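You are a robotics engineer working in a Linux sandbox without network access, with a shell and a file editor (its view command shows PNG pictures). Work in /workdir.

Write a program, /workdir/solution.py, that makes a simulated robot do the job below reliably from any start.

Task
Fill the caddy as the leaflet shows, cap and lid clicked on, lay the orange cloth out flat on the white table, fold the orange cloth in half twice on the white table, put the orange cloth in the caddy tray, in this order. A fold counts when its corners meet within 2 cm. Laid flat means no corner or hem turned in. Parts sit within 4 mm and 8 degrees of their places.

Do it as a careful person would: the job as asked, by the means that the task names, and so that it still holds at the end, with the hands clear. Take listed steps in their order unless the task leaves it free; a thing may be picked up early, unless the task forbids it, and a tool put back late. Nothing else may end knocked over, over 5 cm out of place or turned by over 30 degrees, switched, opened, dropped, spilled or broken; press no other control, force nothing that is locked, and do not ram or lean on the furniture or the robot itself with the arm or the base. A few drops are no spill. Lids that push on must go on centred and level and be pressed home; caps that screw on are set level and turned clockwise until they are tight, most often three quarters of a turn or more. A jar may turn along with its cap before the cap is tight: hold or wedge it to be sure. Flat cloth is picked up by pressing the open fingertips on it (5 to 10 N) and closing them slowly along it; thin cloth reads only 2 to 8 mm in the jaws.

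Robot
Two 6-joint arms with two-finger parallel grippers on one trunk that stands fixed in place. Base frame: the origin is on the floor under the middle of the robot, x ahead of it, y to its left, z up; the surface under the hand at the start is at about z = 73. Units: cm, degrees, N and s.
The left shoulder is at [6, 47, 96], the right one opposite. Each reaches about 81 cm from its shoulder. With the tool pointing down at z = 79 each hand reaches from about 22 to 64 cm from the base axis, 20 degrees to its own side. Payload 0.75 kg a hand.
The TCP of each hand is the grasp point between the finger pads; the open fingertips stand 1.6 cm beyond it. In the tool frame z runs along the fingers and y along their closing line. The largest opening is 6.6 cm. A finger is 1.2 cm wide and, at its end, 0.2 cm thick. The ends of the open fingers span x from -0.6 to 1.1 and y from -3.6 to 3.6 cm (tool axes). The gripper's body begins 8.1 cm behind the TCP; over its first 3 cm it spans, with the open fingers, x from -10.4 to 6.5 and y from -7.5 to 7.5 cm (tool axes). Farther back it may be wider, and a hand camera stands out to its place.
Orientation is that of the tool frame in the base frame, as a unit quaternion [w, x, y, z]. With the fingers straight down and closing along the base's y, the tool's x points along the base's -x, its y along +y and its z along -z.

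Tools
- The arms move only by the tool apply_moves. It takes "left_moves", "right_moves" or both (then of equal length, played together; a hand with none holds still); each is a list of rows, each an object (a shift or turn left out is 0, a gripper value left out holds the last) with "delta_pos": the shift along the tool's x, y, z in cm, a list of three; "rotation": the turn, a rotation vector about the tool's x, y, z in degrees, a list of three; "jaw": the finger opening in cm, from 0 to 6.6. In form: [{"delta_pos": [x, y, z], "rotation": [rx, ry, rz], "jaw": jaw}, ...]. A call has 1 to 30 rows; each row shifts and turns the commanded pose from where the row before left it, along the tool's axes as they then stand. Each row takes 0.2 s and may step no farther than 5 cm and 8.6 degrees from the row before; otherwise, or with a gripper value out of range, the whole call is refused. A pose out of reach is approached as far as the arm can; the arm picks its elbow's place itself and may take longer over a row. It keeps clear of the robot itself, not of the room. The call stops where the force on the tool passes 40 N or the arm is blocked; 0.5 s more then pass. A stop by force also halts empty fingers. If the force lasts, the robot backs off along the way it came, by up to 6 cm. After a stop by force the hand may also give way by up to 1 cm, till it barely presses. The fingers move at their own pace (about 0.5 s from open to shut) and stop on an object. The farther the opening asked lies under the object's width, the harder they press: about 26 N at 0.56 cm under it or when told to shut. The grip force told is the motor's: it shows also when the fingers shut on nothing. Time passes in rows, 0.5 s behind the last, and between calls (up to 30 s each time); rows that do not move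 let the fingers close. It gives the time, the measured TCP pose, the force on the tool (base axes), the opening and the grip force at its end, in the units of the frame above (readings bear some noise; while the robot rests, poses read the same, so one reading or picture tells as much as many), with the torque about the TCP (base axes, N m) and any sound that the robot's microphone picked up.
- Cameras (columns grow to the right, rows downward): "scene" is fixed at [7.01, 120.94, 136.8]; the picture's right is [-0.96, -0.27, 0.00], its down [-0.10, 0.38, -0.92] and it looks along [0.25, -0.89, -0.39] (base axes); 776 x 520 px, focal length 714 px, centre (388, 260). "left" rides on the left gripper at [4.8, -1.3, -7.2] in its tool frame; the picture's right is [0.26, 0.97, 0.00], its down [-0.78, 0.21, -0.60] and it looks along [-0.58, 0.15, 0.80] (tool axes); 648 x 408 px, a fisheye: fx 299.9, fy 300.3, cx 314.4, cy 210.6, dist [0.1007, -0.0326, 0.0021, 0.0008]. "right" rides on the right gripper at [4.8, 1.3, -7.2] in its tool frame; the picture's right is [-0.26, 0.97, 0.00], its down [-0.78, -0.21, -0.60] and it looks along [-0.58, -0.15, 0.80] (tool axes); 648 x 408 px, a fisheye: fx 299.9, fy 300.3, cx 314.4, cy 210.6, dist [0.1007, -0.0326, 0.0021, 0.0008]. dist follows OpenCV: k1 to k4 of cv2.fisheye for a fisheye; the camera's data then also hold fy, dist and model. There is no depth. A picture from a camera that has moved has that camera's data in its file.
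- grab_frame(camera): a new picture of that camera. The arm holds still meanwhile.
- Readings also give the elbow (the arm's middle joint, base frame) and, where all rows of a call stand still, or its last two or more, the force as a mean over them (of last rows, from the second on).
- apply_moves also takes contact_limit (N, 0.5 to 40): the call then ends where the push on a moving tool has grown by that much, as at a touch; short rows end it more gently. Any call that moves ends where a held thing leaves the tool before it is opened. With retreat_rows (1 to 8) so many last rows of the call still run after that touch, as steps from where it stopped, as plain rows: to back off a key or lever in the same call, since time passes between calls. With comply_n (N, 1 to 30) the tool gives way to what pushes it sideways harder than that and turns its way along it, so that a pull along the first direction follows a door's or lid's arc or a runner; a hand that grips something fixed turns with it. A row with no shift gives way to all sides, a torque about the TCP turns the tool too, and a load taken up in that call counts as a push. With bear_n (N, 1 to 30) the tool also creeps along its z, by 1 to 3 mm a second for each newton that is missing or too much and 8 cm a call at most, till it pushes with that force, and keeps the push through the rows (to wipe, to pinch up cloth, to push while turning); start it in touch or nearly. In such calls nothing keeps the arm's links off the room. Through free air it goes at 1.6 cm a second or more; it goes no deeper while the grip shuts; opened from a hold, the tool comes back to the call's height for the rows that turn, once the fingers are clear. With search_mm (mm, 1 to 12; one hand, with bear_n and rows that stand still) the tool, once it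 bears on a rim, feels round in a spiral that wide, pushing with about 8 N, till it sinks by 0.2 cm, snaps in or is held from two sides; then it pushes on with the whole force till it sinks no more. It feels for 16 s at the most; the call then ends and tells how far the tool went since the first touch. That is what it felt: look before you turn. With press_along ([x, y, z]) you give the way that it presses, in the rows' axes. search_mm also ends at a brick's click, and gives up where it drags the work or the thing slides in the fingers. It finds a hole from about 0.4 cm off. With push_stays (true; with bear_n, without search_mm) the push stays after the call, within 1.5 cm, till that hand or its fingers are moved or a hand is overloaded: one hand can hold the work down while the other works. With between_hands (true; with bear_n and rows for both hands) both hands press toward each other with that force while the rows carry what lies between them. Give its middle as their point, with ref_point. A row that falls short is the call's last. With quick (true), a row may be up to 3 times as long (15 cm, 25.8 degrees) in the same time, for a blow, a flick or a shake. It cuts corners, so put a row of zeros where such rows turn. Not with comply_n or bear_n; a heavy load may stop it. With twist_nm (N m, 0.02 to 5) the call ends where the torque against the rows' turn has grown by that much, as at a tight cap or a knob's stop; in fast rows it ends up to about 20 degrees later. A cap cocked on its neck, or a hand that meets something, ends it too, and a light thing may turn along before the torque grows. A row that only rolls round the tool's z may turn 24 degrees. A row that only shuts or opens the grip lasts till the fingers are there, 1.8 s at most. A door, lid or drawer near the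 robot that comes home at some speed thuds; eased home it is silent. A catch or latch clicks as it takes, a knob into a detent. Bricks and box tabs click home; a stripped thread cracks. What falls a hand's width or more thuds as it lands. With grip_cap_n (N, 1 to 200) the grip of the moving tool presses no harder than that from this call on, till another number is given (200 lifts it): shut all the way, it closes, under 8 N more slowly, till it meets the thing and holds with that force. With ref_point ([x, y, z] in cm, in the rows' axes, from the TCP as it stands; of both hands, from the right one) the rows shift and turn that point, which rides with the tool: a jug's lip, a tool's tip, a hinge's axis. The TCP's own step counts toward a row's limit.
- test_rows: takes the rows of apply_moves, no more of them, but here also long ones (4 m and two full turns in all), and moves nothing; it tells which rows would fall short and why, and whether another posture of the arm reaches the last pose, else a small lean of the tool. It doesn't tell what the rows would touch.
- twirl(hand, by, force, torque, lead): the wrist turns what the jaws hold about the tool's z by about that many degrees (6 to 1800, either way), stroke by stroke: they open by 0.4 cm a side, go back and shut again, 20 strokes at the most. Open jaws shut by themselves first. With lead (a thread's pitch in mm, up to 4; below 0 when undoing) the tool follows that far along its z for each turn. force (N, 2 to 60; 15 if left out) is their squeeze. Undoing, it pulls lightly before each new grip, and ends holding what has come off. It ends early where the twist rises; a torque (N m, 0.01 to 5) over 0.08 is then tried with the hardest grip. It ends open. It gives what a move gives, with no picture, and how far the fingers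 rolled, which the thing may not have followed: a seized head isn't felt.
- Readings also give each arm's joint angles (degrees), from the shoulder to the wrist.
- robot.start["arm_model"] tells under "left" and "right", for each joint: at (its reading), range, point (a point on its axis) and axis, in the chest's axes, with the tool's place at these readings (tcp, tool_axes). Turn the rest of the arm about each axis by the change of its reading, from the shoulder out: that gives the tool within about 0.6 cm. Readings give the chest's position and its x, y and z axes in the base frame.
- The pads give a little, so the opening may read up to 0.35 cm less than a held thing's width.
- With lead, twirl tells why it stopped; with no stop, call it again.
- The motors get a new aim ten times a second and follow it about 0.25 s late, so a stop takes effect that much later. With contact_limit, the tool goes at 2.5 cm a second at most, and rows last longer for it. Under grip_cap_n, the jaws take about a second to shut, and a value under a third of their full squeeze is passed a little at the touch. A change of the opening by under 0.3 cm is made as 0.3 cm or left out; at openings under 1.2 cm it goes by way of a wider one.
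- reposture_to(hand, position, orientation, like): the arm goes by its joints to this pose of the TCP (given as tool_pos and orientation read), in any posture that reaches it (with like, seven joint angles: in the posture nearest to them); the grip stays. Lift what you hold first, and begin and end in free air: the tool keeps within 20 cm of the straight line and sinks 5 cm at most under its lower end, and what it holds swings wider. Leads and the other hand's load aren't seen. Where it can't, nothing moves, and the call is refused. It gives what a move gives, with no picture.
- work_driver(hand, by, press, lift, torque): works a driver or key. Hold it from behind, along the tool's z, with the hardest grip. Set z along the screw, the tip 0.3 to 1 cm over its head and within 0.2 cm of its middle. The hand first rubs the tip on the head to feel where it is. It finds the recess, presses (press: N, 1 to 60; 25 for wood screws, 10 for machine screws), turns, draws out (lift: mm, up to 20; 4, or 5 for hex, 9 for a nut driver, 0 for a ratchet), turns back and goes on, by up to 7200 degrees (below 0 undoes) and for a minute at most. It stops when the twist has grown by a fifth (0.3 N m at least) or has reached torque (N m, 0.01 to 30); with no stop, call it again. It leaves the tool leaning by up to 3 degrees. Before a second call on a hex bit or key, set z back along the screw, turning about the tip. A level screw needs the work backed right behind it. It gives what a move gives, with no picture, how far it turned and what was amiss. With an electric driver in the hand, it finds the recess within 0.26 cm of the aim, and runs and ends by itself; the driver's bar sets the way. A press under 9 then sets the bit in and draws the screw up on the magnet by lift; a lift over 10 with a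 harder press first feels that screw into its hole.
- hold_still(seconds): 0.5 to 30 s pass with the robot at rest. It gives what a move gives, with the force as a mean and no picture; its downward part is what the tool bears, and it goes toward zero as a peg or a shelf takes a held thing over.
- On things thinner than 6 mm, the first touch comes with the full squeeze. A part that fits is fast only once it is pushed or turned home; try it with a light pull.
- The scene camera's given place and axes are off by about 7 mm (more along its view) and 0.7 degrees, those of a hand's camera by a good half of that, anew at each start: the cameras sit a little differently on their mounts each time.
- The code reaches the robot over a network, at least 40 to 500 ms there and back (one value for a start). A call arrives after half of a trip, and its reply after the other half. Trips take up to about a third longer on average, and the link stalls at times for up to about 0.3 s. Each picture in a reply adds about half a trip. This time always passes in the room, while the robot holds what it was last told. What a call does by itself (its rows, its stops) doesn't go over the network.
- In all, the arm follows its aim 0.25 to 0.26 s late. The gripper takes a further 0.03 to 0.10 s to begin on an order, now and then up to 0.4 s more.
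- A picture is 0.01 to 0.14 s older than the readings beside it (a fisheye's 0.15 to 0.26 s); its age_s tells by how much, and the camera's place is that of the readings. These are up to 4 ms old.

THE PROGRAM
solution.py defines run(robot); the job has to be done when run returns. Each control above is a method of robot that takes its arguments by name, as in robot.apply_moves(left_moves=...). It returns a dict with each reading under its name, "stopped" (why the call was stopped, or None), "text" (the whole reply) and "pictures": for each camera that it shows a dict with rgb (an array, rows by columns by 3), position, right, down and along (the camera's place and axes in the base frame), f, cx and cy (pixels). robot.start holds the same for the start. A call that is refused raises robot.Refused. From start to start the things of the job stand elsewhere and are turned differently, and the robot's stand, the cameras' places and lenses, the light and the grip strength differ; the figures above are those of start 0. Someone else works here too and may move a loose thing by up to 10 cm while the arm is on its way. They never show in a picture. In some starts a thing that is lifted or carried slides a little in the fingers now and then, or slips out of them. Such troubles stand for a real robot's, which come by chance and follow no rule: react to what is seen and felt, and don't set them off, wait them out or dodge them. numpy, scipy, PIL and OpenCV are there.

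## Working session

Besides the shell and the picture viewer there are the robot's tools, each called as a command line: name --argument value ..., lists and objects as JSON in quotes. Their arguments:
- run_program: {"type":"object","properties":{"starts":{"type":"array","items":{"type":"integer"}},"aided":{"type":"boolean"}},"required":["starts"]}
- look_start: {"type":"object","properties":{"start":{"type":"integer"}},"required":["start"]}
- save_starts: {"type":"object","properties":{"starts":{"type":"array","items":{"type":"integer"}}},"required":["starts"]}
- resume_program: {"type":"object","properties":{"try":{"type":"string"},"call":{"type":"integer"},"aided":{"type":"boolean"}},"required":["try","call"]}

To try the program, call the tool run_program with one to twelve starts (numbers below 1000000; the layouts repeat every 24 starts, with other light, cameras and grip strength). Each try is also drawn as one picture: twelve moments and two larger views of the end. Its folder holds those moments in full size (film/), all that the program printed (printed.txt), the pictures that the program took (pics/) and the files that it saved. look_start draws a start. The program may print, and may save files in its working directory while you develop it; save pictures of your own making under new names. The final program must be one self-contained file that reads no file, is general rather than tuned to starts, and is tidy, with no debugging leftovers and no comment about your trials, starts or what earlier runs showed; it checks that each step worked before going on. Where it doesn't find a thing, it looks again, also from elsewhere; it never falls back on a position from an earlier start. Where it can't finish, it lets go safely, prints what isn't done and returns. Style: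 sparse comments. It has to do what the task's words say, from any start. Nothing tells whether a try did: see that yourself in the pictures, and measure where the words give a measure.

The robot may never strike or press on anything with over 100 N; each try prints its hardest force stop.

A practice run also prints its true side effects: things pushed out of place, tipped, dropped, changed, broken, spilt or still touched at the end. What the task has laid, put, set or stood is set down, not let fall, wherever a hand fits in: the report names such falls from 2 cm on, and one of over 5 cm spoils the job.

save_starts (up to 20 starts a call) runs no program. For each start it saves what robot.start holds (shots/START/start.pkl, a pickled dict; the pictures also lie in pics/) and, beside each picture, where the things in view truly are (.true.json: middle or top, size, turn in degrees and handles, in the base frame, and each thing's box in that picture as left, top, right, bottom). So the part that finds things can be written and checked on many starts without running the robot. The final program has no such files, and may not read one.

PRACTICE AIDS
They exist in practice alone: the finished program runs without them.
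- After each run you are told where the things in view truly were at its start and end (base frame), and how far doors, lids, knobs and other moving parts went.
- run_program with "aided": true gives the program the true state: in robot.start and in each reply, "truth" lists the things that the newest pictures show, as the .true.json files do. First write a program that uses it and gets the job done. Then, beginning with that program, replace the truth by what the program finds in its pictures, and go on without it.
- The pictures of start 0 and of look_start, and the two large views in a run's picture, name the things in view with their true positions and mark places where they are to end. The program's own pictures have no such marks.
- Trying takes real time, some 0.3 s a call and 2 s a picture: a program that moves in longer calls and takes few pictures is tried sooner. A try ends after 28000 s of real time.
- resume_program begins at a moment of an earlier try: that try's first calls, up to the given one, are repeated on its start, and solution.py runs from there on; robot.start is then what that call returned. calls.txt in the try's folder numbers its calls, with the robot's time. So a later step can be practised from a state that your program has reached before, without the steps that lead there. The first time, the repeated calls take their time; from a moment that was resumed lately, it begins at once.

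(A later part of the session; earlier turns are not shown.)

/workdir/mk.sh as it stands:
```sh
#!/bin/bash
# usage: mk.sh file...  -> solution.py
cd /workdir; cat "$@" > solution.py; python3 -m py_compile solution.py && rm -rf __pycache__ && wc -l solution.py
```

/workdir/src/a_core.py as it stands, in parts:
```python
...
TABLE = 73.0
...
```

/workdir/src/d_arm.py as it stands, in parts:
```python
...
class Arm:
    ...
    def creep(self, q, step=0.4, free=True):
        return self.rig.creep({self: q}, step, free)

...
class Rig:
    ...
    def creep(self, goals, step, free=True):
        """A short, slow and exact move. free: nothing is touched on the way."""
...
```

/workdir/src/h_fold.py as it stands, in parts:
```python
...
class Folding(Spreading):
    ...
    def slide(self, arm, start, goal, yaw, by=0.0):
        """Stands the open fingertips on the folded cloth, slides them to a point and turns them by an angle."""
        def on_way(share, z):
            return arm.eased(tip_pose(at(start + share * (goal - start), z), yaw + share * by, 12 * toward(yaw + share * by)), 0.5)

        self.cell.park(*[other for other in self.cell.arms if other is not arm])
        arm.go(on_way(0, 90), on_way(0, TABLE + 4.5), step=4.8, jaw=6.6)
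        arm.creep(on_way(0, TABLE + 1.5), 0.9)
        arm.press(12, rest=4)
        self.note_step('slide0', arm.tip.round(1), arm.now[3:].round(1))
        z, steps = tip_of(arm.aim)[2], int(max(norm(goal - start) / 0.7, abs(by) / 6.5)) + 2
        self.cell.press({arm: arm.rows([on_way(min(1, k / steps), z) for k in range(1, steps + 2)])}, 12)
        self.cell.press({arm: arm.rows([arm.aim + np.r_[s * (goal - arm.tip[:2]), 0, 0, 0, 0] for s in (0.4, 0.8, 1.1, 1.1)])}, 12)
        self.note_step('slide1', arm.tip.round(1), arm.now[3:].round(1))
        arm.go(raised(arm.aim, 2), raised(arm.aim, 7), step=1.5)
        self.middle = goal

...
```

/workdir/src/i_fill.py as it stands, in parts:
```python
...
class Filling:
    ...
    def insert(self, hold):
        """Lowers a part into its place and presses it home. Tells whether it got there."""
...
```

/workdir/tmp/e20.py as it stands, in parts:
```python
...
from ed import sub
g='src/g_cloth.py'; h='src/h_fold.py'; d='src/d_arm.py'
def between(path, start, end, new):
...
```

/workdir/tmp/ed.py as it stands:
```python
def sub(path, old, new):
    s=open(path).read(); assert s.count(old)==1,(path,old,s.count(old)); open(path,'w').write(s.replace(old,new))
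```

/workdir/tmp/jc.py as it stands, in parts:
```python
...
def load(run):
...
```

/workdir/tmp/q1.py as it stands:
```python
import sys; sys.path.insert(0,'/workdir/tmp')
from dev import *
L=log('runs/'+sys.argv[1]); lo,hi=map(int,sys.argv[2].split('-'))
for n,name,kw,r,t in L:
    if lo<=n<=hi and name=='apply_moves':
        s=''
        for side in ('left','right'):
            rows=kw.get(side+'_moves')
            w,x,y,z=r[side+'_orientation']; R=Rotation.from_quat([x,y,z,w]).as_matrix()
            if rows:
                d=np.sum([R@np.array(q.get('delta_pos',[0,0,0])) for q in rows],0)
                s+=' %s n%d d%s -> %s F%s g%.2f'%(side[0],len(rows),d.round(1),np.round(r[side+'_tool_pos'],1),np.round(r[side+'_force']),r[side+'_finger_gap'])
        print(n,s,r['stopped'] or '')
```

```bash
cd /workdir && cat exp/common.py exp/clothlog.py exp/g1.py exp/n1.py exp/q1.py; cat tmp/sm.py; cat tmp/variants.json
```

```text
import pickle, time, os


class Logged:
    def __init__(self, robot):
        self._r = robot; self.start = robot.start; self.Refused = robot.Refused
        self._f = open('log.pkl', 'wb'); self.n = 0; self.t0 = time.time(); self.last = robot.start; self.truth = {}
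        self._dump('start', {}, robot.start)
    def _dump(self, name, kw, r):
        r = dict(r)
        for t in r.get('truth') or []: self.truth[t['name']] = t
        if r.get('pictures'):
            r['pictures'] = {c: dict(p, rgb=None) for c, p in r['pictures'].items()}
        pickle.dump((self.n, name, kw, r, time.time() - self.t0), self._f); self._f.flush()
    def __getattr__(self, name):
        fn = getattr(self._r, name)
        def call(**kw):
            r = fn(**kw); self.n += 1; self.last = r
            self._dump(name, kw, r)
            if r.get('stopped') or 'out of reach' in r['text']: note(self.n, 'STOP', (r.get('stopped') or '')[:90] or [l for l in r['text'].split(chr(10)) if 'out of reach' in l][0][:120])
            return r
        return call

np.set_printoptions(precision=2, suppress=True, linewidth=170)
START = int(os.getcwd().split('start')[-1]) if 'start' in os.getcwd() else -1
_notes = open('notes.txt', 'w')
def note(*a):
    print(*[round(float(x), 2) if isinstance(x, (float, np.floating)) else x for x in a], file=_notes, flush=True)


def cloth(robot):
    t = robot.truth['orange cloth']
    return np.array(t['own_corners']), t


def spread_of(robot):
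    C = cloth(robot)[0]; return np.array(sorted(norm(C[i] - C[j]) for i in range(4) for j in range(i))).round(1)


def dump_state(c, **more):
    st = dict(arms={a.side: {k: v for k, v in vars(a).items() if k not in ('rig', 'mount')} for a in c.arms},
              mounts={a.side: vars(a.mount) for a in c.arms}, caddy=vars(c.caddy), truth=c.robot.truth, n=c.robot.n,
              parts=[(p.base, p.placed, p.foot, p.hidden) for p in c.parts],
              cell={k: v for k, v in vars(c).items() if k not in ('robot', 'left', 'right', 'arms', 'caddy', 'parts', 'views')}, **more)
    pickle.dump(st, open('state%03d.pkl' % c.robot.n, 'wb'))


def restore(robot, path):
    st = pickle.load(open(path, 'rb'))
    c = object.__new__(Cell); c.robot = robot; vars(c).update(st['cell']); c.views = []
    for side in ('left', 'right'):
        a = object.__new__(Arm); vars(a).update(st['arms'][side]); a.rig = c
        a.mount = object.__new__(Mount); vars(a.mount).update(st['mounts'][side])
        setattr(c, side, a)
    c.arms = (c.left, c.right); c.caddy = Caddy(); vars(c.caddy).update(st['caddy']); c.parts = make_parts()
    for p, s in zip(c.parts, st['parts']): p.base, p.placed, p.foot, p.hidden = s
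    for k, t in st['truth'].items(): robot.truth.setdefault(k, t)
    robot.n = st['n']
    return c, st


def clear_parts(c):
    o = c.caddy.origin; last = None
    for n in ['screen spray', 'putty tin', 'spray cap', 'putty lid']:
        t = c.robot.truth.get(n)
        if t is None or t['centre'][1] < o[1] + 9.5: continue
        p = vec(*t['centre']); z = 77 if n == 'screen spray' else 73.2
        arm = c.right if p[1] < 0 else c.left
        if last not in (None, arm): c.park(last)
        last = arm
        q = arm.tip_at(at(p, z)); arm.go(raised(q, 14), raised(q, 3), q, jaw=6.6, step=4.8); arm.jaw(0, rest=1)
        g = arm.tip_at(vec(o[0] - 24.5, p[1], z + 14), None)
        arm.go(raised(q, 12), g, step=4.8); arm.jaw(6.6)

def plan_pic(v, x=(20, 66), y=(-32, 36), cell=0.16):
    g = np.stack(np.meshgrid(np.arange(x[1], x[0], -cell), np.arange(y[1], y[0], -cell), indexing='ij'), -1)
    px = v.pixels(np.dstack([g, np.full(g.shape[:2], 73.2)]))
    im = sample(v.rgb / v.white * 215, px); ok = v.sees(px)
    return np.clip(im, 0, 255)[:, :, ::-1], ok, lambda p: tuple(int(round(a)) for a in ((y[1] - p[1]) / cell, (x[1] - p[0]) / cell))


class Enough(Exception): pass


class Watched(Folding):
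    k = 0; im = None; LIMIT = 99; CAP = 1e9; PICS = False
    def save(self):
        if self.im is not None: cv2.imwrite('s%02d.png' % self.k, self.im)
    def dump(self):
        dump_state(self.cell, work={k: v for k, v in vars(self).items() if k not in ('cell', 'left', 'right', 'views', 'im', 'f')})
    def survey(self):
        S = super().survey(); robot = self.cell.robot
        y = round(S.middle[1])
        a, oa, f = plan_pic(self.views[-1][0], y=(y - 23, y + 23))
        self.im = np.ascontiguousarray(a.astype(np.uint8)); self.f = f; self.k += 1
        txt = ''; q, stray = S.quad()
        if self.k == 1: note('ROOM', self.front, self.right_end, self.left_end)
        shape = '' if q is None else 'sides %s diag %s stray %.1f' % (np.linalg.norm(q - np.roll(q, 1, 0), axis=1).round(1), np.linalg.norm(q - np.roll(q, 2, 0), axis=1)[:2].round(1), stray)
        if 'orange cloth' in robot.truth:
            C, t = cloth(robot); txt = '%.2f' % t['lies_open']
            for i, p in enumerate(C): cv2.circle(self.im, f(p), 3, [(255, 0, 0), (255, 255, 0), (255, 0, 255), (255, 255, 255)][i], -1 if p[2] < 73.22 else 1)
            note(robot.n, 'SURVEY', self.k, 'area', S.area / 729, 'open', txt, C.round(1).ravel(), spread_of(robot), shape if S.area > 0.8 * 729 else '', 't', round(time.time() - robot.t0))
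        else: note(robot.n, 'SURVEY', self.k, 'area', S.area / 729, shape)
        for c in S.corners: cv2.circle(self.im, f(c.p), 1, (0, 200, 0), -1)
        cv2.putText(self.im, '%d/%d a%.2f %s' % (START, self.k, S.area / 729, txt), (4, 14), 0, .5, (0, 0, 255), 1)
        self.save(); self.dump(); pickle.dump(S, open('sheet%02d.pkl' % self.k, 'wb')) if False else None
        if (self.k > self.LIMIT or time.time() - robot.t0 > self.CAP) and not getattr(self, 'folding', 0) and not self.is_flat(S) or time.time() - robot.t0 > self.CAP + 900: raise Enough()
        return S
    def note_grasp(self, g, attempt):
        arm = g.arm; s = g.stance; line = toward(s.q[3] + 90) * s.opening / 2; t = arm.tip[:2]
        note(self.cell.robot.n, ' ', type(g).__name__, arm.side[0], attempt, 'corner', g.corner.round(1), 'off', (arm.tip - tip_of(s.q)).round(1), 'yaw', round(s.q[3]), 'skew', s.skew, 'pitch', s.pitch,
             'op', s.opening, *(('depth', g.depth, 'inset', g.inset, 'level', g.level, 'margin', g.margin_note) if isinstance(g, Hem) else ()), 'GAP', arm.gap)
        col = ((0, 0, 0) if isinstance(g, Pinch) else (200, 0, 0)) if arm.gap > 0.07 else (0, 0, 255)
        cv2.line(self.im, self.f(t + line), self.f(t - line), col, 2); cv2.putText(self.im, '%.2f' % arm.gap, self.f(t + (1.5, 2)), 0, .35, col, 1); self.save()
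    def note_step(self, label, *a):
        c = self.cell; shown = label.split()[0] in self.PICS if self.PICS else False
        if shown: min(c.arms, key=lambda x: (x.gap > 2, x.sign)).look()
        fresh = (shown or label.startswith('landed') or label.startswith('land ') or label.startswith('trail')) and 'orange cloth' in c.robot.truth
        note(c.robot.n, '  ', label, *a, *['%s %s %.2f' % (x.side[0].upper(), x.tip.round(1), x.gap) for x in c.arms if x.gap < 2], '|', ' '.join(str(p) for p in cloth(c.robot)[0]) if fresh else '')
    def lay_flat(self, ready):
        self.folding = 0; r = super().lay_flat(ready); self.folding = 1
        return r
    def shake_out(self, sheet):
        note('  SHAKE'); return super().shake_out(sheet)


def run(robot):
    robot = Logged(robot)
    import traceback
    try:
        c = Cell(robot)
        c.calibrate()
        sh, x = c.fit_note
        note('caddy', c.caddy.origin[:2], c.caddy.yaw, sh, x[3:15].round(1), np.abs(x[15:]).max())
        try:
            Filling(c).fill(); note(robot.n, 'FILLED', round(time.time() - robot.t0))
        except Exception:
            note(traceback.format_exc()); c.right.jaw(6.6); c.park(*c.arms)
        w = Watched(c); w.CAP = 2700; w.PICS = ('down', 'released')
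        w.finish()
        note('END', c.caddy.local(cloth(robot)[0]).ravel(), spread_of(robot), round(time.time() - robot.t0))
    except Exception:
        note(traceback.format_exc())

import json
def variant():
    L = json.load(open('/workdir/tmp/variants.json')); v = L.pop(0); json.dump(L, open('/workdir/tmp/variants.json', 'w')); return v


class Seen(Watched):
    def note_step(self, label, *a):
        c = self.cell
        if label.split()[0] in ('down', 'released'): c.left.look()
        super().note_step('land ' + label if label in ('down', 'released') else label, *a)
    def groom(self, arm, corner, inward, layers, rounds, smooth=0.6):
        return super().groom(arm, corner, inward, layers, min(rounds, self.ROUNDS) if layers > 2 else 0, smooth)


def run(robot):
    robot = Logged(robot)
    import traceback
    try:
        V = variant(); note('VARIANT', V)
        c, st = restore(robot, '/workdir/runs/042_start110/state250.pkl')
        for a in c.arms: a.read(robot.start) if a.side + '_tool_pos' in robot.start else None
        w = Seen(c); vars(w).update(st['work']); w.ROUNDS = 0; vars(w).update(V); w.CAP = 1e9; w.k = 0; w.im = np.zeros((9, 9, 3), np.uint8); w.f = lambda p: (0, 0)
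        w.PICS = (); w.folding = 1
        w.slide(c.left, w.middle, vec(35.75, 7.5), -75, 118)
        ok = w.second_fold(); note('RESULT', ok)
        if V.get('STOW'): note('STOW', w.put_away())
        note('END', c.caddy.local(cloth(robot)[0]).ravel(), spread_of(robot), round(time.time() - robot.t0))
    except Exception:
        note(traceback.format_exc())


def run(robot):
    robot = Logged(robot)
    import traceback
    try:
        c = Cell(robot)
        c.calibrate()
        sh, x = c.fit_note
        note('caddy', c.caddy.origin[:2], c.caddy.yaw, sh, x[3:15].round(1), np.abs(x[15:]).max())
        clear_parts(c)
        c.fixtures.append((*robot.truth['dust brush']['centre'][:2], 80, 5))
        for p in c.parts: p.placed = True
        c.set_caddy(c.caddy)
        w = Watched(c); w.CAP = 1700; w.PICS = ('down', 'released', 'stow')
        w.finish()
        note('END', c.caddy.local(cloth(robot)[0]).ravel(), spread_of(robot), round(time.time() - robot.t0))
    except Exception:
        note(traceback.format_exc()[-600:])
import sys,re,glob
run=sys.argv[1]
for d in sorted(glob.glob('runs/%s_start*'%run), key=lambda d:int(d.split('start')[-1])):
    if len(sys.argv)>2 and d.split('start')[-1] not in sys.argv[2:]: continue
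    out=[]
    for l in open(d+'/notes.txt'):
        w=l.split()
        if not w: continue
        if w[0]=='VARIANT': out.append(l.strip()[8:])
        elif 'SURVEY' in l:
            m=re.search(r'SURVEY (\d+) area ([\d.]+)( open ([\d.]+))?',l); out.append('\n  #%s[%s] %s'%(m.group(1),w[0],m.group(4) or m.group(2)))
            m=re.search(r'stray ([\d.]+)',l)
            if m: out.append('s'+m.group(1))
        elif len(w)>1 and w[1] in('Hem','Pinch'): out.append('%s%s%s:%s'%(w[1][0],w[2],w[3] if w[3]!='0' else '',w[-1]))
        elif 'taut' in l: out.append('T%.0f'%float(w[2]))
        elif w[0] in('FLAT','FOLD1','FOLD2','END','SHAKE'): out.append(l.strip())
        elif 'no plan' in l: out.append('NOPLAN')
        elif 'repin' in l: out.append('rp')
        elif 'STOP' in l: out.append('!'+('reach' if 'reach' in l else 'left' if 'left the tool' in l else 'force' if 'force' in l else l[10:40]))
        elif 'Error' in l or 'Trouble' in l: out.append(l.strip())
    print(d.split('/')[1], re.sub(r'\n  #',' |#',' '.join(out)))
[]
```

```bash
cd /workdir && cut -c1-220 runs/057_start110/notes.txt | head -40; echo; cut -c1-220 runs/059_start110/notes.txt | head -30
```

```text
VARIANT {'INSET': 5.5}
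254    slide0 [38.6  1.6 73. ] [-80.2   2.3 -12.6] | 
256    slide1 [35.6  8.8 73.1] [55.6  8.4  7.7] | 
ROOM 24.7 -15.18 45.0
263 SURVEY 1 area 0.51 open 0.50 [31.8 22.6 73.2 21.4 -2.  72.  21.7 -3.  72.1 31.  22.3 73.2] [ 0.9  1.  26.2 26.7 27.  27.5]  t 89
263    box 27.85 x 13.86 fill 0.959 | 
267    slide0 [32.4  7.3 73.1] [-23.4  11.9  -4.9] | 
269    slide1 [36.2  7.4 73.1] [23.  12.1  2.7] | 
272 SURVEY 2 area 0.51 open 0.50 [30.7 22.6 73.2 23.4 -2.3 73.3 23.7 -3.2 73.5 30.  22.2 73.3] [ 0.8  1.  25.4 25.9 26.2 26.7]  t 152
272    box 28.39 x 13.74 fill 0.962 | 
276    slide0 [33.4  7.9 73.1] [-19.   11.4  -4. ] | 
278    slide1 [36.4  7.5 73.1] [18.3 12.4  2.3] | 
281 SURVEY 3 area 0.51 open 0.50 [31.8 22.4 73.2 23.8 -2.5 73.3 24.1 -3.4 73.5 31.  22.1 73.3] [ 0.9  1.  25.6 26.2 26.4 26.9]  t 214
281    box 28.30 x 13.59 fill 0.973 | 
284    landed l 0 [23.5 -3.8] True creased 0.84 | [31.8 22.4 73.2] [23.8 -2.5 73.3] [24.1 -3.4 73.5] [31.  22.1 73.3]
291    chew L [29.8 -3.3 72.8] 0.84 | 
292   Hem l 0 corner [23.6 -3.1] off [ 0.5  2.  -0.2] yaw -15 skew 0 pitch 0 op 5.35 depth 3.09 inset 6.01 level -0.25 margin 1.0 GAP 0.67
296    land low 7.96 1.92 L [31.1  2.2 76.3] 0.28 | [31.6 21.7 73.2] [27.5  3.6 80.7] [28.4 -0.5 78.3] [30.8 21.3 73.3]
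296    LEFT BEHIND L [31.1  2.2 76.3] 0.28 | 
298    FOLD2 False | 
304 SURVEY 4 area 0.5 open 0.49 [31.6 21.6 73.2 23.6 -3.8 73.3 24.3 -4.7 73.2 30.8 21.3 73.3] [ 0.9  1.1 26.1 26.6 26.8 27.3]  t 381
304    box 27.94 x 13.78 fill 0.956 | 
307    landed l 0 [23.4 -5. ] True creased 0.56 | [31.6 21.6 73.2] [23.6 -3.8 73.3] [24.3 -4.7 73.2] [30.8 21.3 73.3]
314   Hem l 0 corner [23.5 -4.5] off [ 0.4  0.7 -0.2] yaw -15 skew 0 pitch 0 op 4.55 depth 4.2 inset 5.7 level -0.23 margin 0.65 GAP 0.28
318    land low 10.16 2.12 L [30.8  1.6 75.1] 0.26 | [31.4 20.9 73.2] [25.6  1.3 78.1] [28.6 -2.4 76.3] [30.6 20.5 73.3]
318    LEFT BEHIND L [30.8  1.6 75.1] 0.26 | 
320    FOLD2 False | 
326 SURVEY 5 area 0.5 open 0.50 [30.9 19.5 73.2 22.4 -6.  72.3 23.  -7.  72.5 30.1 19.1 73.3] [ 0.9  1.2 26.3 26.9 27.1 27.7]  t 513
326    box 28.07 x 13.74 fill 0.945 | 
330    slide0 [32.7  4.3 73. ] [-21.3  11.8  -4.9] | 
332    slide1 [36.1  8.5 73.2] [20.4 12.8  1.6] | 
335 SURVEY 6 area 0.51 open 0.50 [32.  24.1 73.2 23.2 -1.4 73.  23.6 -2.3 73.3 31.2 23.7 73.2] [ 0.9  1.  26.3 27.  27.1 27.7]  t 575
335    box 28.06 x 13.73 fill 0.959 | 
339    slide0 [33.6  9.2 73. ] [-21.2  11.8  -4.6] | 
341    slide1 [36.7  7.2 73.1] [21.8 12.8  3.4] | 
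344 SURVEY 7 area 0.48 open 0.47 [29.9 20.9 73.1 23.5 -3.  73.2 24.1 -3.8 73.2 29.1 20.3 73.2] [ 1.   1.  24.  24.6 24.7 25.4]  t 636
344    box 27.49 x 14.14 fill 0.894 | 
347    landed l 0 [22.9 -4.4] True creased 0.72 | [29.9 20.9 73.1] [23.5 -3.  73.2] [24.1 -3.8 73.2] [29.1 20.3 73.2]
354    chew L [29.1 -3.7 72.8] 0.44 | 
355   Hem l 0 corner [23.1 -3.9] off [ 0.2  0.8 -0.2] yaw -13 skew 0 pitch 0 op 2.9 depth 3.02 inset 5.6 level -0.22 margin 0.6 GAP 0.43

VARIANT {'INSET': 5.5, 'ROUNDS': 1, 'STOW': 1}
254    slide0 [38.6  1.6 73. ] [-74.9   3.5 -12.1] | 
256    slide1 [36.   7.3 73.2] [43.6 10.7  6.4] | 
ROOM 24.7 -15.18 45.0
263 SURVEY 1 area 0.52 open 0.50 [30.6 21.4 73.2 23.9 -4.4 73.3 24.3 -5.3 73.6 29.9 21.1 73.3] [ 0.8  1.  26.2 26.7 27.  27.4]  t 77
263    box 28.29 x 13.72 fill 0.969 | 
267    slide0 [33.6  6.6 73.1] [ 0.4 12.8  0.1] | 
269    slide1 [39.2  6.2 73.2] [-0.4 13.4 -2.3] | 
272 SURVEY 2 area 0.52 open 0.51 [39.2 22.3 73.2 26.  -1.  73.3 26.2 -1.9 73.5 38.3 22.2 73.3] [ 0.9  0.9 26.3 26.8 27.  27.5]  t 134
272    box 28.56 x 13.65 fill 0.970 | 
RESULT False
274 SURVEY 3 area 0.52 open 0.51 [39.2 22.3 73.2 26.  -1.  73.3 26.2 -1.9 73.5 38.3 22.2 73.3] [ 0.9  0.9 26.3 26.8 27.  27.5]  t 138
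274    box 28.50 x 13.59 fill 0.976 | 
STOW False
END [ -5.6   47.4    0.01 -19.35  24.42   0.08 -19.17  23.51   0.27  -6.51  47.32   0.12] [ 0.9  0.9 26.3 26.8 27.  27.5] 138
```

```bash
cd /workdir && sed -i 's/w.slide(c.left, w.middle, vec(35.75, 7.5), -75, 118)/w.slide(c.left, w.middle, vec(39.5, 7.0), -75, 126)/' exp/n1.py && echo '[{"INSET":5.5,"ROUNDS":1,"STOW":1}]' > tmp/variants.json && ./mk.sh src/[a-i]_*.py exp/common.py exp/clothlog.py exp/n1.py
```

```text
2366 solution.py
```

resume_program --try "042_start110" --call 250 --aided true

```text
start 110: the program ran to its end; ended at 483 s after 20 calls; force stops 0; side effects: none; picture: runs/060_start110/film.png
truly, at the start (base frame, cm): screen spray middle [31.9, -19.6, 77.8], turned -31.0 degrees; dust brush middle [31.0, -25.7, 79.1], turned -80.0 degrees; putty tin middle [28.5, -33.4, 74.8], turned 37.0 degrees; spray cap middle [34.3, -1.8, 74.5], turned -115.0 degrees; putty lid middle [29.2, -9.1, 73.6], turned 106.0 degrees; orange cloth middle [47.6, -1.9, 74.8], its own corners [[37.0, 0.9, 73.5], [41.5, -3.6, 73.1], [55.2, -8.8, 73.1], [48.1, 4.7, 74.6]], 24% lying open; white table top [56.8, 28.0, 73.0], turned -90.0 degrees; caddy tray top [45.3, -25.0, 73.6], turned -90.0 degrees; brush stand middle [31.0, -25.7, 74.2], turned -80.0 degrees; cleaning caddy middle [48.2, -25.0, 74.8], turned -90.0 degrees
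truly, at the end (base frame, cm): screen spray middle [57.5, -18.7, 78.4], turned -114.0 degrees; dust brush middle [57.7, -24.7, 79.1], turned -85.0 degrees; putty tin middle [57.7, -30.5, 75.4], turned -64.0 degrees; spray cap middle [57.5, -18.7, 82.3], turned -118.0 degrees; putty lid middle [57.7, -30.5, 77.1], turned 47.0 degrees; orange cloth middle [40.4, 4.7, 73.2], its own corners [[42.7, 19.5, 73.2], [28.0, -2.8, 73.3], [28.2, -3.8, 73.5], [41.8, 19.4, 73.3]], 51% lying open; white table top [56.8, 28.0, 73.0], turned -90.0 degrees; caddy tray top [45.3, -24.8, 73.6], turned -90.0 degrees; brush stand middle [31.1, -25.8, 74.2], turned -80.0 degrees; cleaning caddy middle [48.2, -24.8, 74.8], turned -90.0 degrees
```

```bash
cd /workdir; cut -c1-220 runs/060_start110/notes.txt | head -70
```

```text
VARIANT {'INSET': 5.5, 'ROUNDS': 1, 'STOW': 1}
254    slide0 [38.6  1.6 73. ] [-75.2   3.3 -12. ] | 
256    slide1 [39.8  6.9 73.1] [51.9  9.1  7.6] | 
ROOM 24.7 -15.18 45.0
259 SURVEY 1 area 0.52 open 0.50 [36.5 20.6 73.2 24.7 -3.2 73.3 25.  -4.2 73.5 35.7 20.4 73.3] [ 0.8  1.1 26.  26.6 26.8 27.3]  t 74
259    box 28.41 x 13.61 fill 0.972 | 
263    slide0 [36.5  5.6 73. ] [ 0.3 12.4 -0. ] | 
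265    slide1 [41.3  3.6 73.2] [-0.3 13.7 -2.3] | 
268 SURVEY 2 area 0.52 open 0.51 [42.7 19.5 73.2 28.  -2.8 73.3 28.2 -3.8 73.5 41.8 19.4 73.3] [ 0.9  1.  26.1 26.7 26.9 27.4]  t 133
268    box 28.59 x 13.61 fill 0.972 | 
RESULT False
270 SURVEY 3 area 0.52 open 0.51 [42.7 19.5 73.2 28.  -2.8 73.3 28.2 -3.8 73.5 41.8 19.4 73.3] [ 0.9  1.  26.1 26.7 26.9 27.4]  t 137
270    box 28.56 x 13.53 fill 0.973 | 
STOW False
END [ -2.17  44.52  -0.03 -17.39  22.57   0.05 -17.21  21.57   0.25  -3.07  44.44   0.08] [ 0.9  1.  26.1 26.7 26.9 27.4] 137
```

```bash
cd /workdir && python3 - <<'E'
import sys; sys.path.insert(0,'tmp')
from ed import sub
sub('src/h_fold.py', "step=4.8, jaw=6.6)\n        arm.creep(on_way(0, TABLE + 1.5), 0.9)", "step=4.8, jaw=6.6 if by else 2.0)\n        arm.creep(on_way(0, TABLE + 1.5), 0.9)")
E
sed -i 's/vec(39.5, 7.0), -75, 126)/vec(37.5, 8.0), -75, 116)/' exp/n1.py && echo '[{"INSET":5.5,"ROUNDS":1,"STOW":1}]' > tmp/variants.json && ./mk.sh src/[a-i]_*.py exp/common.py exp/clothlog.py exp/n1.py
```

```text
2366 solution.py
```

resume_program --try "042_start110" --call 250 --aided true

```text
start 110: the program ran to its end; ended at 573 s after 74 calls; force stops 0; side effects: none; picture: runs/061_start110/film.png
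truly, at the start (base frame, cm): screen spray middle [31.9, -19.6, 77.8], turned -31.0 degrees; dust brush middle [31.0, -25.7, 79.1], turned -80.0 degrees; putty tin middle [28.5, -33.4, 74.8], turned 37.0 degrees; spray cap middle [34.3, -1.8, 74.5], turned -115.0 degrees; putty lid middle [29.2, -9.1, 73.6], turned 106.0 degrees; orange cloth middle [47.6, -1.9, 74.8], its own corners [[37.0, 0.9, 73.5], [41.5, -3.6, 73.1], [55.2, -8.8, 73.1], [48.1, 4.7, 74.6]], 24% lying open; white table top [56.8, 28.0, 73.0], turned -90.0 degrees; caddy tray top [45.3, -25.0, 73.6], turned -90.0 degrees; brush stand middle [31.0, -25.7, 74.2], turned -80.0 degrees; cleaning caddy middle [48.2, -25.0, 74.8], turned -90.0 degrees
truly, at the end (base frame, cm): screen spray middle [57.5, -18.7, 78.4], turned -114.0 degrees; dust brush middle [57.7, -24.7, 79.1], turned -85.0 degrees; putty tin middle [57.7, -30.5, 75.4], turned -64.0 degrees; spray cap middle [57.5, -18.7, 82.3], turned -118.0 degrees; putty lid middle [57.7, -30.5, 77.1], turned 47.0 degrees; orange cloth middle [40.0, 6.2, 73.5], its own corners [[36.7, 16.6, 73.2], [36.9, 15.1, 74.2], [30.4, -3.8, 73.1], [35.7, 16.0, 73.3]], 35% lying open; white table top [56.8, 28.0, 73.0], turned -90.0 degrees; caddy tray top [45.3, -24.8, 73.6], turned -90.0 degrees; brush stand middle [31.1, -25.8, 74.2], turned -80.0 degrees; cleaning caddy middle [48.2, -24.8, 74.8], turned -90.0 degrees; green t-shirt middle [50.2, 49.1, 76.5], its own corners (two of the hem, then the upper outer ends) [[52.6, 43.1, 73.1], [47.9, 48.2, 73.1], [51.2, 59.9, 73.1], [54.1, 51.6, 73.1]], the middle of its top edge [52.4, 50.7, 80.7], 17% lying open
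```

```bash
cd /workdir; cut -c1-220 runs/061_start110/notes.txt | head -70
```

```text
VARIANT {'INSET': 5.5, 'ROUNDS': 1, 'STOW': 1}
254    slide0 [38.6  1.6 73. ] [-74.9   3.5 -12.1] | 
256    slide1 [37.8  7.8 73.2] [41.6 10.9  5.7] | 
ROOM 24.7 -15.18 45.0
259 SURVEY 1 area 0.51 open 0.50 [33.8 22.3 73.2 24.4 -2.6 73.3 24.7 -3.5 73.5 33.  22.1 73.3] [ 0.8  1.  26.2 26.6 26.9 27.4]  t 74
259    box 28.23 x 13.59 fill 0.973 | 
263    slide0 [35.   7.1 73. ] [ 0.3 12.5 -0.1] L [35.   7.1 73. ] 1.97 | 
265    slide1 [40.3  4.6 73.1] [-0.4 13.4 -2.4] L [40.3  4.6 73.1] 1.90 | 
268 SURVEY 2 area 0.52 open 0.50 [39.4 20.9 73.2 29.5 -3.8 73.3 29.9 -4.8 73.5 38.6 20.7 73.3] [ 0.8  1.1 26.1 26.6 26.9 27.4]  t 147
268    box 28.49 x 13.73 fill 0.967 | 
271    landed l 0 [29.2 -5. ] True creased 0.93 | [39.4 20.9 73.2] [29.5 -3.8 73.3] [29.9 -4.8 73.5] [38.6 20.7 73.3]
278    chew L [34.6 -5.2 72.9] 0.98 | 
279   Hem l 0 corner [29.  -4.9] off [ 0.2  1.5 -0. ] yaw -19 skew 0 pitch 8 op 5.25 depth 4.06 inset 5.35 level -0.17 margin 0.85 GAP 0.98
281    land l [37.6 19.5] L [39.7  9.1 80. ] 0.98 | [38.8 19.8 73.2] [35.7  7.3 81. ] [31.6 -4.8 74. ] [37.9 19.6 73.3]
282    over [array([40.6, 11.3, 79.6])] L [40.5 10.8 80.8] 1.00 | 
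283    over [array([41.2, 13. , 78.1])] L [41.2 12.7 78.1] 1.00 | 
287    land down [array([41.5, 13.7, 74.3])] L [41.4 13.4 74.3] 1.00 | [38.8 19.9 73.2] [38.9 16.9 76.6] [29.3  1.6 73.1] [37.9 19.6 73.3]
289    land released | [38.8 20.  73.2] [39.6 18.4 74.4] [29.2  1.5 73.1] [37.9 19.6 73.3]
289    FOLD2 True | 
291    landed l 0 [38.  19.5] True creased 6.52 | [38.8 20.  73.2] [39.6 18.4 74.4] [29.2  1.5 73.1] [37.9 19.6 73.3]
294    wipe0 [40.9 13.5] 0 0 L [43.4  9.8 73. ] 0.50 | 
299    wipe0 [39.4 16.5] 0 0 L [41.8 12.9 73. ] 0.50 | 
304    wipe0 [38.  19.5] 0 0 L [40.3 16.  73. ] 0.50 | 
308    landed l 1 [36.2 17.3] True creased 2.16 | [36.9 17.8 73.1] [37.6 16.4 74.3] [31.1 -2.5 73.1] [36.1 17.3 73.2]
310    landed l 0 [49.3 15.8] True creased 4.03 | [36.9 17.8 73.1] [37.6 16.4 74.3] [31.1 -2.5 73.1] [36.1 17.3 73.2]
313    wipe0 [46.3 14.4] 0 0 L [43.2 12.7 73. ] 0.61 | 
318    wipe0 [49.3 15.8] 0 0 L [46.2 14.2 73. ] 0.64 | 
322    landed l 1 [48.8 14.3] True creased 2.39 | [36.7 16.6 73.2] [36.9 15.1 74.2] [30.4 -3.8 73.1] [35.7 16.  73.3]
RESULT True
324 SURVEY 3 area 0.35 open 0.35 [36.7 16.6 73.2 36.9 15.1 74.2 30.4 -3.8 73.1 35.7 16.  73.3] [ 1.2  1.7  1.8 20.  20.5 21.4]  t 565
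324    box 23.70 x 14.64 fill 0.735 | 
STOW False
END [ -8.24  41.76  -0.    -8.07  40.25   0.99 -15.01  21.52  -0.17  -9.25  41.19   0.1 ] [ 1.2  1.7  1.8 20.  20.5 21.4] 565
```

```bash
cd /workdir && ls -d runs/*start118; d=$(ls -d runs/*start118 | tail -1); cut -c1-200 $d/notes.txt | grep -n -B14 -A22 "left the tool" | head -70; python3 - <<'E'
import pickle
f=open('runs/061_start110/log.pkl','rb'); L=[]
while True:
    try: L.append(pickle.load(f))
    except EOFError: break
t0=None; rows=0; gaps=0; n=0; pics=0
for (k,name,kw,r,w),(k0,_,_,r0,w0) in zip(L[1:],L):
    if 'time' not in r or 'time' not in r0: continue
    m=max(len(kw.get('left_moves') or []),len(kw.get('right_moves') or []))
    rows+=m; n+=1; pics+=name=='grab_frame'
    print(k,name[:5],m,round(r['time']-r0['time']-0.2*m,1),round(w-w0,1),end=' | ')
print(rows,n,pics,L[-1][3].get('time'),L[1][3].get('time'))
E
```

```text
runs/054_start118
1-caddy [ 46.3  -28.96] 3.26 0.79 [-0.2 -0.3  0.2  2.4 -1.5 -1.2  0.  -0.3 -0.1  2.4  2.  -1.9] 0.23
2-13   pick right tin [ 31. -37.  77. 155.  -7.   3.] seen [-0.71  0.48 -0.25]
3-     close 0.82 [-0.1   0.38 -0.38] miss [-0.26  0.15 -0.69]
4-     gap 4.26 [0.57 0.   3.49] [-0.14 -0.   -0.99]
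5-  bring tin yaw 25.74 pitch 8.02
6:20 STOP stopped in row 6 (right hand): the held thing left the tool; the commanded pose is now the
7-20   LOST tin [ 34.56 -36.2   89.55]
8-22   found tin [ 31.85 -38.84  73.04]
9-24   pick right tin [ 32. -39.  77. 152.  -7.   4.] seen [-0.29 -0.56 -0.27]
10-     close 0.79 [-0.13  0.26 -0.34] miss [-0.21  0.22 -0.63]
11-     gap 4.26 [0.7  0.   3.45] [-0.15 -0.   -0.99]
12-  bring tin yaw 25.71 pitch 8.36
13-     in hand 0.94 [ 0.05 -0.02 -0.13] [-0.3  0.2  0.1]
14-  CADDY NOT SEEN
15-  bring tin yaw 31.22 pitch 8.36
16-     in hand 0.90 [ 0.03  0.   -0.02] [-0.3  0.1  0. ]
17-  CADDY NOT SEEN
18-  bring tin yaw 31.13 pitch 8.36
19-     in hand 0.87 [ 0.02 -0.   -0.  ] [-0.   0.1  0. ]
20-  CADDY NOT SEEN
21-Traceback (most recent call last):
22-  File "solution.py", line 2333, in run
23-    Filling(c).fill(); note(robot.n, 'FILLED', round(time.time() - robot.t0))
24-    ~~~~~~~~~~~~~~~^^
25-  File "solution.py", line 2196, in fill
26-    self.put(part)
27-    ~~~~~~~~^^^^^^
28-  File "solution.py", line 2180, in put
--
32-    yaw = self.bring(hold) if yaw is None else yaw
33-          ~~~~~~~~~~^^^^^^
34-  File "solution.py", line 2071, in bring
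35-    raise Trouble('the caddy could not be made out')
36-<run_path>.Trouble: the caddy could not be made out
37-
38-ROOM 23.2 -19.03 39.47
39-50 SURVEY 1 area 0.3 open 0.29 [ 45.8   2.7  74.2  46.   -6.4  73.2  54.4 -17.5  73.1  55.4  -1.9  74.5] [ 9.2 10.5 10.6 13.9 15.7 22. ]  t 175
40-58   Pinch l 0 corner [45.2  2.7] off [ 0.4 -0.9  1.1] yaw 4 skew -45 pitch 28 op 4.0 GAP 0.22
41-58   Pinch r 0 corner [ 52.5 -17.8] off [ 0.1  0.2 -0.3] yaw -43 skew 0 pitch 8 op 4.0 GAP 0.28
42-66    taut 26.17 L [ 29.6  19.  102. ] 0.28 R [ 29.6  -7.7 102.5] 0.28 | 
43-67    hang L [19.2 14.8 85.8] 0.22 R [ 19.3 -10.5  86. ] 0.28 | 
44-68    laid L [49.1 14.  73.7] 0.22 R [ 49.2 -10.6  73.4] 0.28 | 
45-72 SURVEY 2 area 0.44 open 0.41 [ 53.1  15.3  78.   36.6   8.3  73.1  50.3 -13.2  73.1  35.4   0.8  73.3] [ 7.6 18.6 20.4 23.4 25.5 29.1]  t 415
46:80 STOP stopped in row 7 (right hand): the held thing left the tool; the commanded pose is now the
47-81   Pinch l 0 corner [34.6  0.9] off [ 0.2 -1.6  0.8] yaw 51 skew 0 pitch -36 op 4.0 GAP 0.0
48-81   Pinch r 0 corner [ 50.5 -12.6] off [ 1.8  1.1 -0.3] yaw 51 skew 0 pitch 4 op 4.0 GAP 0.22
49-88   Pinch l 1 corner [34.9  0.2] off [ 0.5 -1.   0.8] yaw 51 skew 0 pitch -32 op 4.5 GAP 0.0
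50-95   Pinch l 2 corner [35.1 -0.4] off [ 0.5 -0.9  0.7] yaw 66 skew 15 pitch -28 op 5.0 GAP 0.22
51-99    taut 16.5 L [ 29.4   9.6 102.3] 0.22 R [ 29.4  -7.5 103. ] 0.20 | 
52-100    hang L [19.   8.8 85.6] 0.22 R [19.5 -6.9 86.4] 0.20 | 
53-101    laid L [49.2  8.4 73.9] 0.22 R [49.5 -7.1 73.9] 0.20 | 
54-106 SURVEY 3 area 0.65 open 0.63 [30.  14.8 73.3 31.5 -1.6 74.6 48.8 -4.3 73.7 47.4 11.2 73.6] [15.6 16.5 17.5 17.8 20.4 26.8]  t 775
55-116   Hem l 0 corner [30.  15.3] off [ 2.  -1.   0.5] yaw 95 skew 0 pitch 0 op 3.7 depth 2.06 inset 2.15 level 0.22 margin 1.25 GAP 0.14
56-116   Hem r 0 corner [31.2 -5.2] off [ 2.1  0.9 -0.2] yaw 95 skew 0 pitch 12 op 3.4 depth 2.51 inset 1.36 level -0.22 margin 0.5 GAP 0.25
57-120    taut 19.15 L [ 29.2  10.8 103.1] 0.14 R [ 29.3  -8.9 102.8] 0.20 | 
58-121    hang L [19.1 10.2 86.4] 0.14 R [19.3 -8.2 86.1] 0.20 | 
59-122    laid L [49.2 10.3 73.9] 0.14 R [49.5 -8.3 73.7] 0.20 | 
60-130 SURVEY 4 area 0.77 open 0.77 [50.5 11.8 73.1 51.8 -5.3 73.3 26.  -8.7 73.2 23.5  6.9 73.2] [15.8 17.2 26.  27.4 30.8 31.9]  t 915
61-138   Pinch l 0 corner [50.4 11.9] off [-0.4 -1.1  0.6] yaw -78 skew 0 pitch 0 op 4.0 GAP 0.17
62-138   Pinch r 0 corner [24.6  7.9] off [ 1.6  0.2 -0.3] yaw -78 skew 0 pitch -4 op 4.0 GAP 0.14
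63-140    taut 18.38 L [ 29.7  10.5 102.1] 0.17 R [ 29.7  -8.5 101.8] 0.14 | 
64-141    hang L [19.1  9.8 86. ] 0.17 R [19.4 -7.9 85.8] 0.14 | 
65-142    laid L [49.3  9.8 73.7] 0.17 R [49.6 -7.9 73.4] 0.14 | 
66-147 SURVEY 5 area 0.78 open 0.76 [ 47.5  12.5  73.2  28.8  11.2  73.1  32.9 -15.3  73.8  49.3  -4.3  73.1] [16.9 18.7 19.8 25.7 26.8 31.4]  t 1101
67-150    old plan 1.52 | 
68-156    repin [-0.99  0.15] 0.0 | 
--
73-174    hang L [19.2 11.7 86.2] 0.14 R [19.4 -9.8 85.7] 0.14 | 
74-175    laid L [49.3 11.7 73.8] 0.14 R [49.5 -9.8 73.3] 0.14 | 
75-180 SURVEY 6 area 0.94 open 0.94 [ 25.6  14.5  73.1  52.2  12.4  73.9  50.7 -12.8  74.2  25.3 -11.9  74. ] [25.2 25.4 26.4 26.7 36.3 37.1] sides [25.6 26.5 24.9 26.5] diag [37.1 36. ] stray 1.6 t 1281
251 apply 14 0.7 5.2 | 252 apply 10 0.7 3.8 | 253 apply 4 0.6 1.9 | 254 apply 4 0.6 6.1 | 255 apply 20 0.7 31.4 | 256 apply 4 0.6 8.9 | 257 apply 6 0.9 7.6 | 258 apply 21 0.6 7.4 | 261 apply 16 0.6 9.9 | 262 apply 5 0.6 3.6 | 263 apply 4 0.6 5.8 | 264 apply 11 0.6 18.7 | 265 apply 4 0.7 9.4 | 266 apply 6 0.6 9.2 | 267 apply 15 0.7 8.0 | 270 apply 11 0.6 6.5 | 275 apply 4 0.7 3.0 | 276 apply 4 0.6 4.9 | 279 apply 9 0.9 18.7 | 280 apply 14 0.6 24.5 | 283 apply 5 0.6 9.4 | 284 apply 4 0.7 9.0 | 285 apply 2 0.6 6.9 | 286 apply 1 0.6 5.2 | 293 apply 6 0.7 7.1 | 294 apply 5 0.6 11.9 | 295 apply 10 0.6 19.8 | 296 apply 3 0.6 7.0 | 297 apply 2 0.7 2.0 | 298 apply 4 0.6 2.9 | 299 apply 5 0.7 7.3 | 300 apply 10 0.6 18.3 | 301 apply 3 0.6 9.2 | 302 apply 2 1.2 2.2 | 303 apply 4 0.6 2.5 | 304 apply 5 0.7 8.2 | 305 apply 10 0.6 15.6 | 306 apply 3 0.6 6.0 | 307 apply 13 0.7 6.5 | 312 apply 7 0.6 4.6 | 313 apply 5 0.8 8.1 | 314 apply 10 0.6 18.5 | 315 apply 3 0.7 8.4 | 316 apply 2 0.6 2.5 | 317 apply 4 0.7 3.4 | 318 apply 5 0.6 6.6 | 319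 apply 10 0.6 16.8 | 320 apply 3 0.7 6.3 | 321 apply 5 0.6 3.6 | 337 49 0 None 442.4
```

```bash
cd /workdir && python3 - <<'E'
import pickle
f=open('runs/054_start118/log.pkl','rb'); L=[]
while True:
    try: L.append(pickle.load(f))
    except EOFError: break
last={}
for k,name,kw,r,w in L[:48]:
    for t in r.get('truth') or []:
        if t['name'] in('caddy tray','putty tin','cleaning caddy'):
            v=(t.get('centre') or t.get('top'), t.get('turn') or t.get('yaw') or t.get('turned'))
            if last.get(t['name'])!=v: print(k,name,t['name'],v, {a:b for a,b in t.items() if a not in('name','box','centre')} if k==0 else '')
            last[t['name']]=v
E
ls runs/054_start118/pics | head -40; head -1 runs/054_start1*/notes.txt | grep -v '^$' | paste - - | cut -c1-170
```

```text
0 start putty tin ([30.3, -37.1, 74.8], -62.0) {'size': [4.3, 4.3, 3.7], 'yaw': -62.0, 'tilt': 0, 'foot_top_z': [73.0, 76.7]}
0 start caddy tray ([45.3, -30.0, 73.6], -90.0) {'top': [45.3, -30.0, 73.6], 'size': [18.0, 18.0], 'yaw': -90.0}
0 start cleaning caddy ([48.2, -30.0, 74.8], -90.0) {'size': [18.8, 24.6, 3.6], 'yaw': -90.0, 'tilt': 0, 'foot_top_z': [73.0, 76.6]}
18 apply_moves putty tin ([30.3, -37.0, 74.9], -62.0) 
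19 apply_moves putty tin ([30.1, -37.0, 78.3], -62.0) 
20 apply_moves putty tin ([31.1, -39.4, 74.8], -42.0) 
29 apply_moves putty tin ([31.2, -39.4, 74.9], -42.0) 
30 apply_moves putty tin ([31.1, -39.4, 78.3], -41.0) 
31 apply_moves putty tin ([58.5, -34.1, 80.4], -168.0) 
33 apply_moves putty tin ([33.1, -29.5, 101.9], 167.0) 
35 apply_moves putty tin ([59.8, -34.0, 80.7], -162.0) 
37 apply_moves putty tin ([34.0, -29.7, 102.1], 167.0) 
39 apply_moves putty tin ([59.7, -34.0, 80.8], -162.0) 
41 apply_moves putty tin ([34.0, -29.7, 102.0], 167.0) 
43 apply_moves putty tin ([32.4, -30.4, 74.8], 35.0) 
000_left.json
000_left.png
000_right.json
000_right.png
000_scene.json
000_scene.png
004_right.json
004_right.png
006_right.json
006_right.png
009_right.json
009_right.png
013_left.json
013_left.png
018_right.json
018_right.png
021_right.json
021_right.png
029_right.json
029_right.png
032_right.json
032_right.png
035_right.json
035_right.png
042_right.json
042_right.png
044_right.json
044_right.png
047_right.json
047_right.png
049_right.json
049_right.png
052_right.json
052_right.png
054_right.json
054_right.png
059_right.json
059_right.png
060_left.json
060_left.png
==> runs/054_start113/notes.txt <==	caddy [ 45.67 -20.26] 0.83 0.93 [-0.2  0.4  0.   0.5  3.  -0.1  0.2 -0.   0.3 -1.3 -1.4 -0.4] 0.18
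==> runs/054_start114/notes.txt <==	caddy [ 45.46 -35.34] 0.18 0.94 [-0.2  0.   0.2 -2.3  1.1  0.2 -0.1 -0.2  0.1 -0.6  0.6 -0.7] 0.09
==> runs/054_start115/notes.txt <==	caddy [ 45.77 -30.1 ] 0.32 0.93 [-0.1 -0.   0.2  0.1  0.1  1.3 -0.1 -0.3  0.2 -1.3  0.4  1.6] 0.38
==> runs/054_start116/notes.txt <==	caddy [ 45.64 -25.09] 0.8 0.91 [-0.  -0.   0.1  0.9 -0.8  0.7  0.2 -0.   0.5  0.3 -1.1 -2.3] 0.25
==> runs/054_start117/notes.txt <==	caddy [ 51.   -30.35] 0.17 0.96 [-0.1  0.1  0.2 -1.9 -0.2  1.8  0.6 -0.1  0.4 -2.9 -3.2  2.9] 0.17
==> runs/054_start118/notes.txt <==	caddy [ 46.3  -28.96] 3.26 0.79 [-0.2 -0.3  0.2  2.4 -1.5 -1.2  0.  -0.3 -0.1  2.4  2.  -1.9] 0.23
==> runs/054_start119/notes.txt <==	caddy [ 46.26 -24.5 ] 2.92 0.83 [-0.  -0.1  0.1  2.1 -0.4  2.6 -0.  -0.1  0.3  2.9  0.5 -0.9] 0.22
==> runs/054_start120/notes.txt <==	caddy [ 46.23 -24.89] 0.89 0.89 [ 0.1  0.3 -0.   1.1 -0.7 -2.9  0.4  0.3  0.7  2.7 -2.8 -4.1] 0.27
==> runs/054_start121/notes.txt <==	caddy [ 45.43 -35.5 ] -0.81 0.94 [-0.2  0.   0.2 -4.1  0.1  4.5 -0.3 -0.3  0.2  1.1  1.4 -0.4] 0.34
==> runs/054_start122/notes.txt <==	caddy [ 50.42 -30.42] 0.03 0.9 [-0.1 -0.4  0.2 -2.9 -1.4  3.9 -0.3 -0.5  0.1 -2.6  2.6  6.1] 0.32
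==> runs/054_start123/notes.txt <==	caddy [ 50.53 -30.37] 0.55 0.92 [-0.2  0.1  0.2 -2.8  2.5  3.7 -0.2 -0.3  0.5  1.3  0.8  0.1] 0.22
==> runs/054_start124/notes.txt <==	caddy [ 45.43 -19.75] 0.07 0.87 [ 0.1 -0.3  0.2  1.1 -3.3 -0.3  0.1 -0.2  0.2 -2.9  0.7  7.4] 0.17
```

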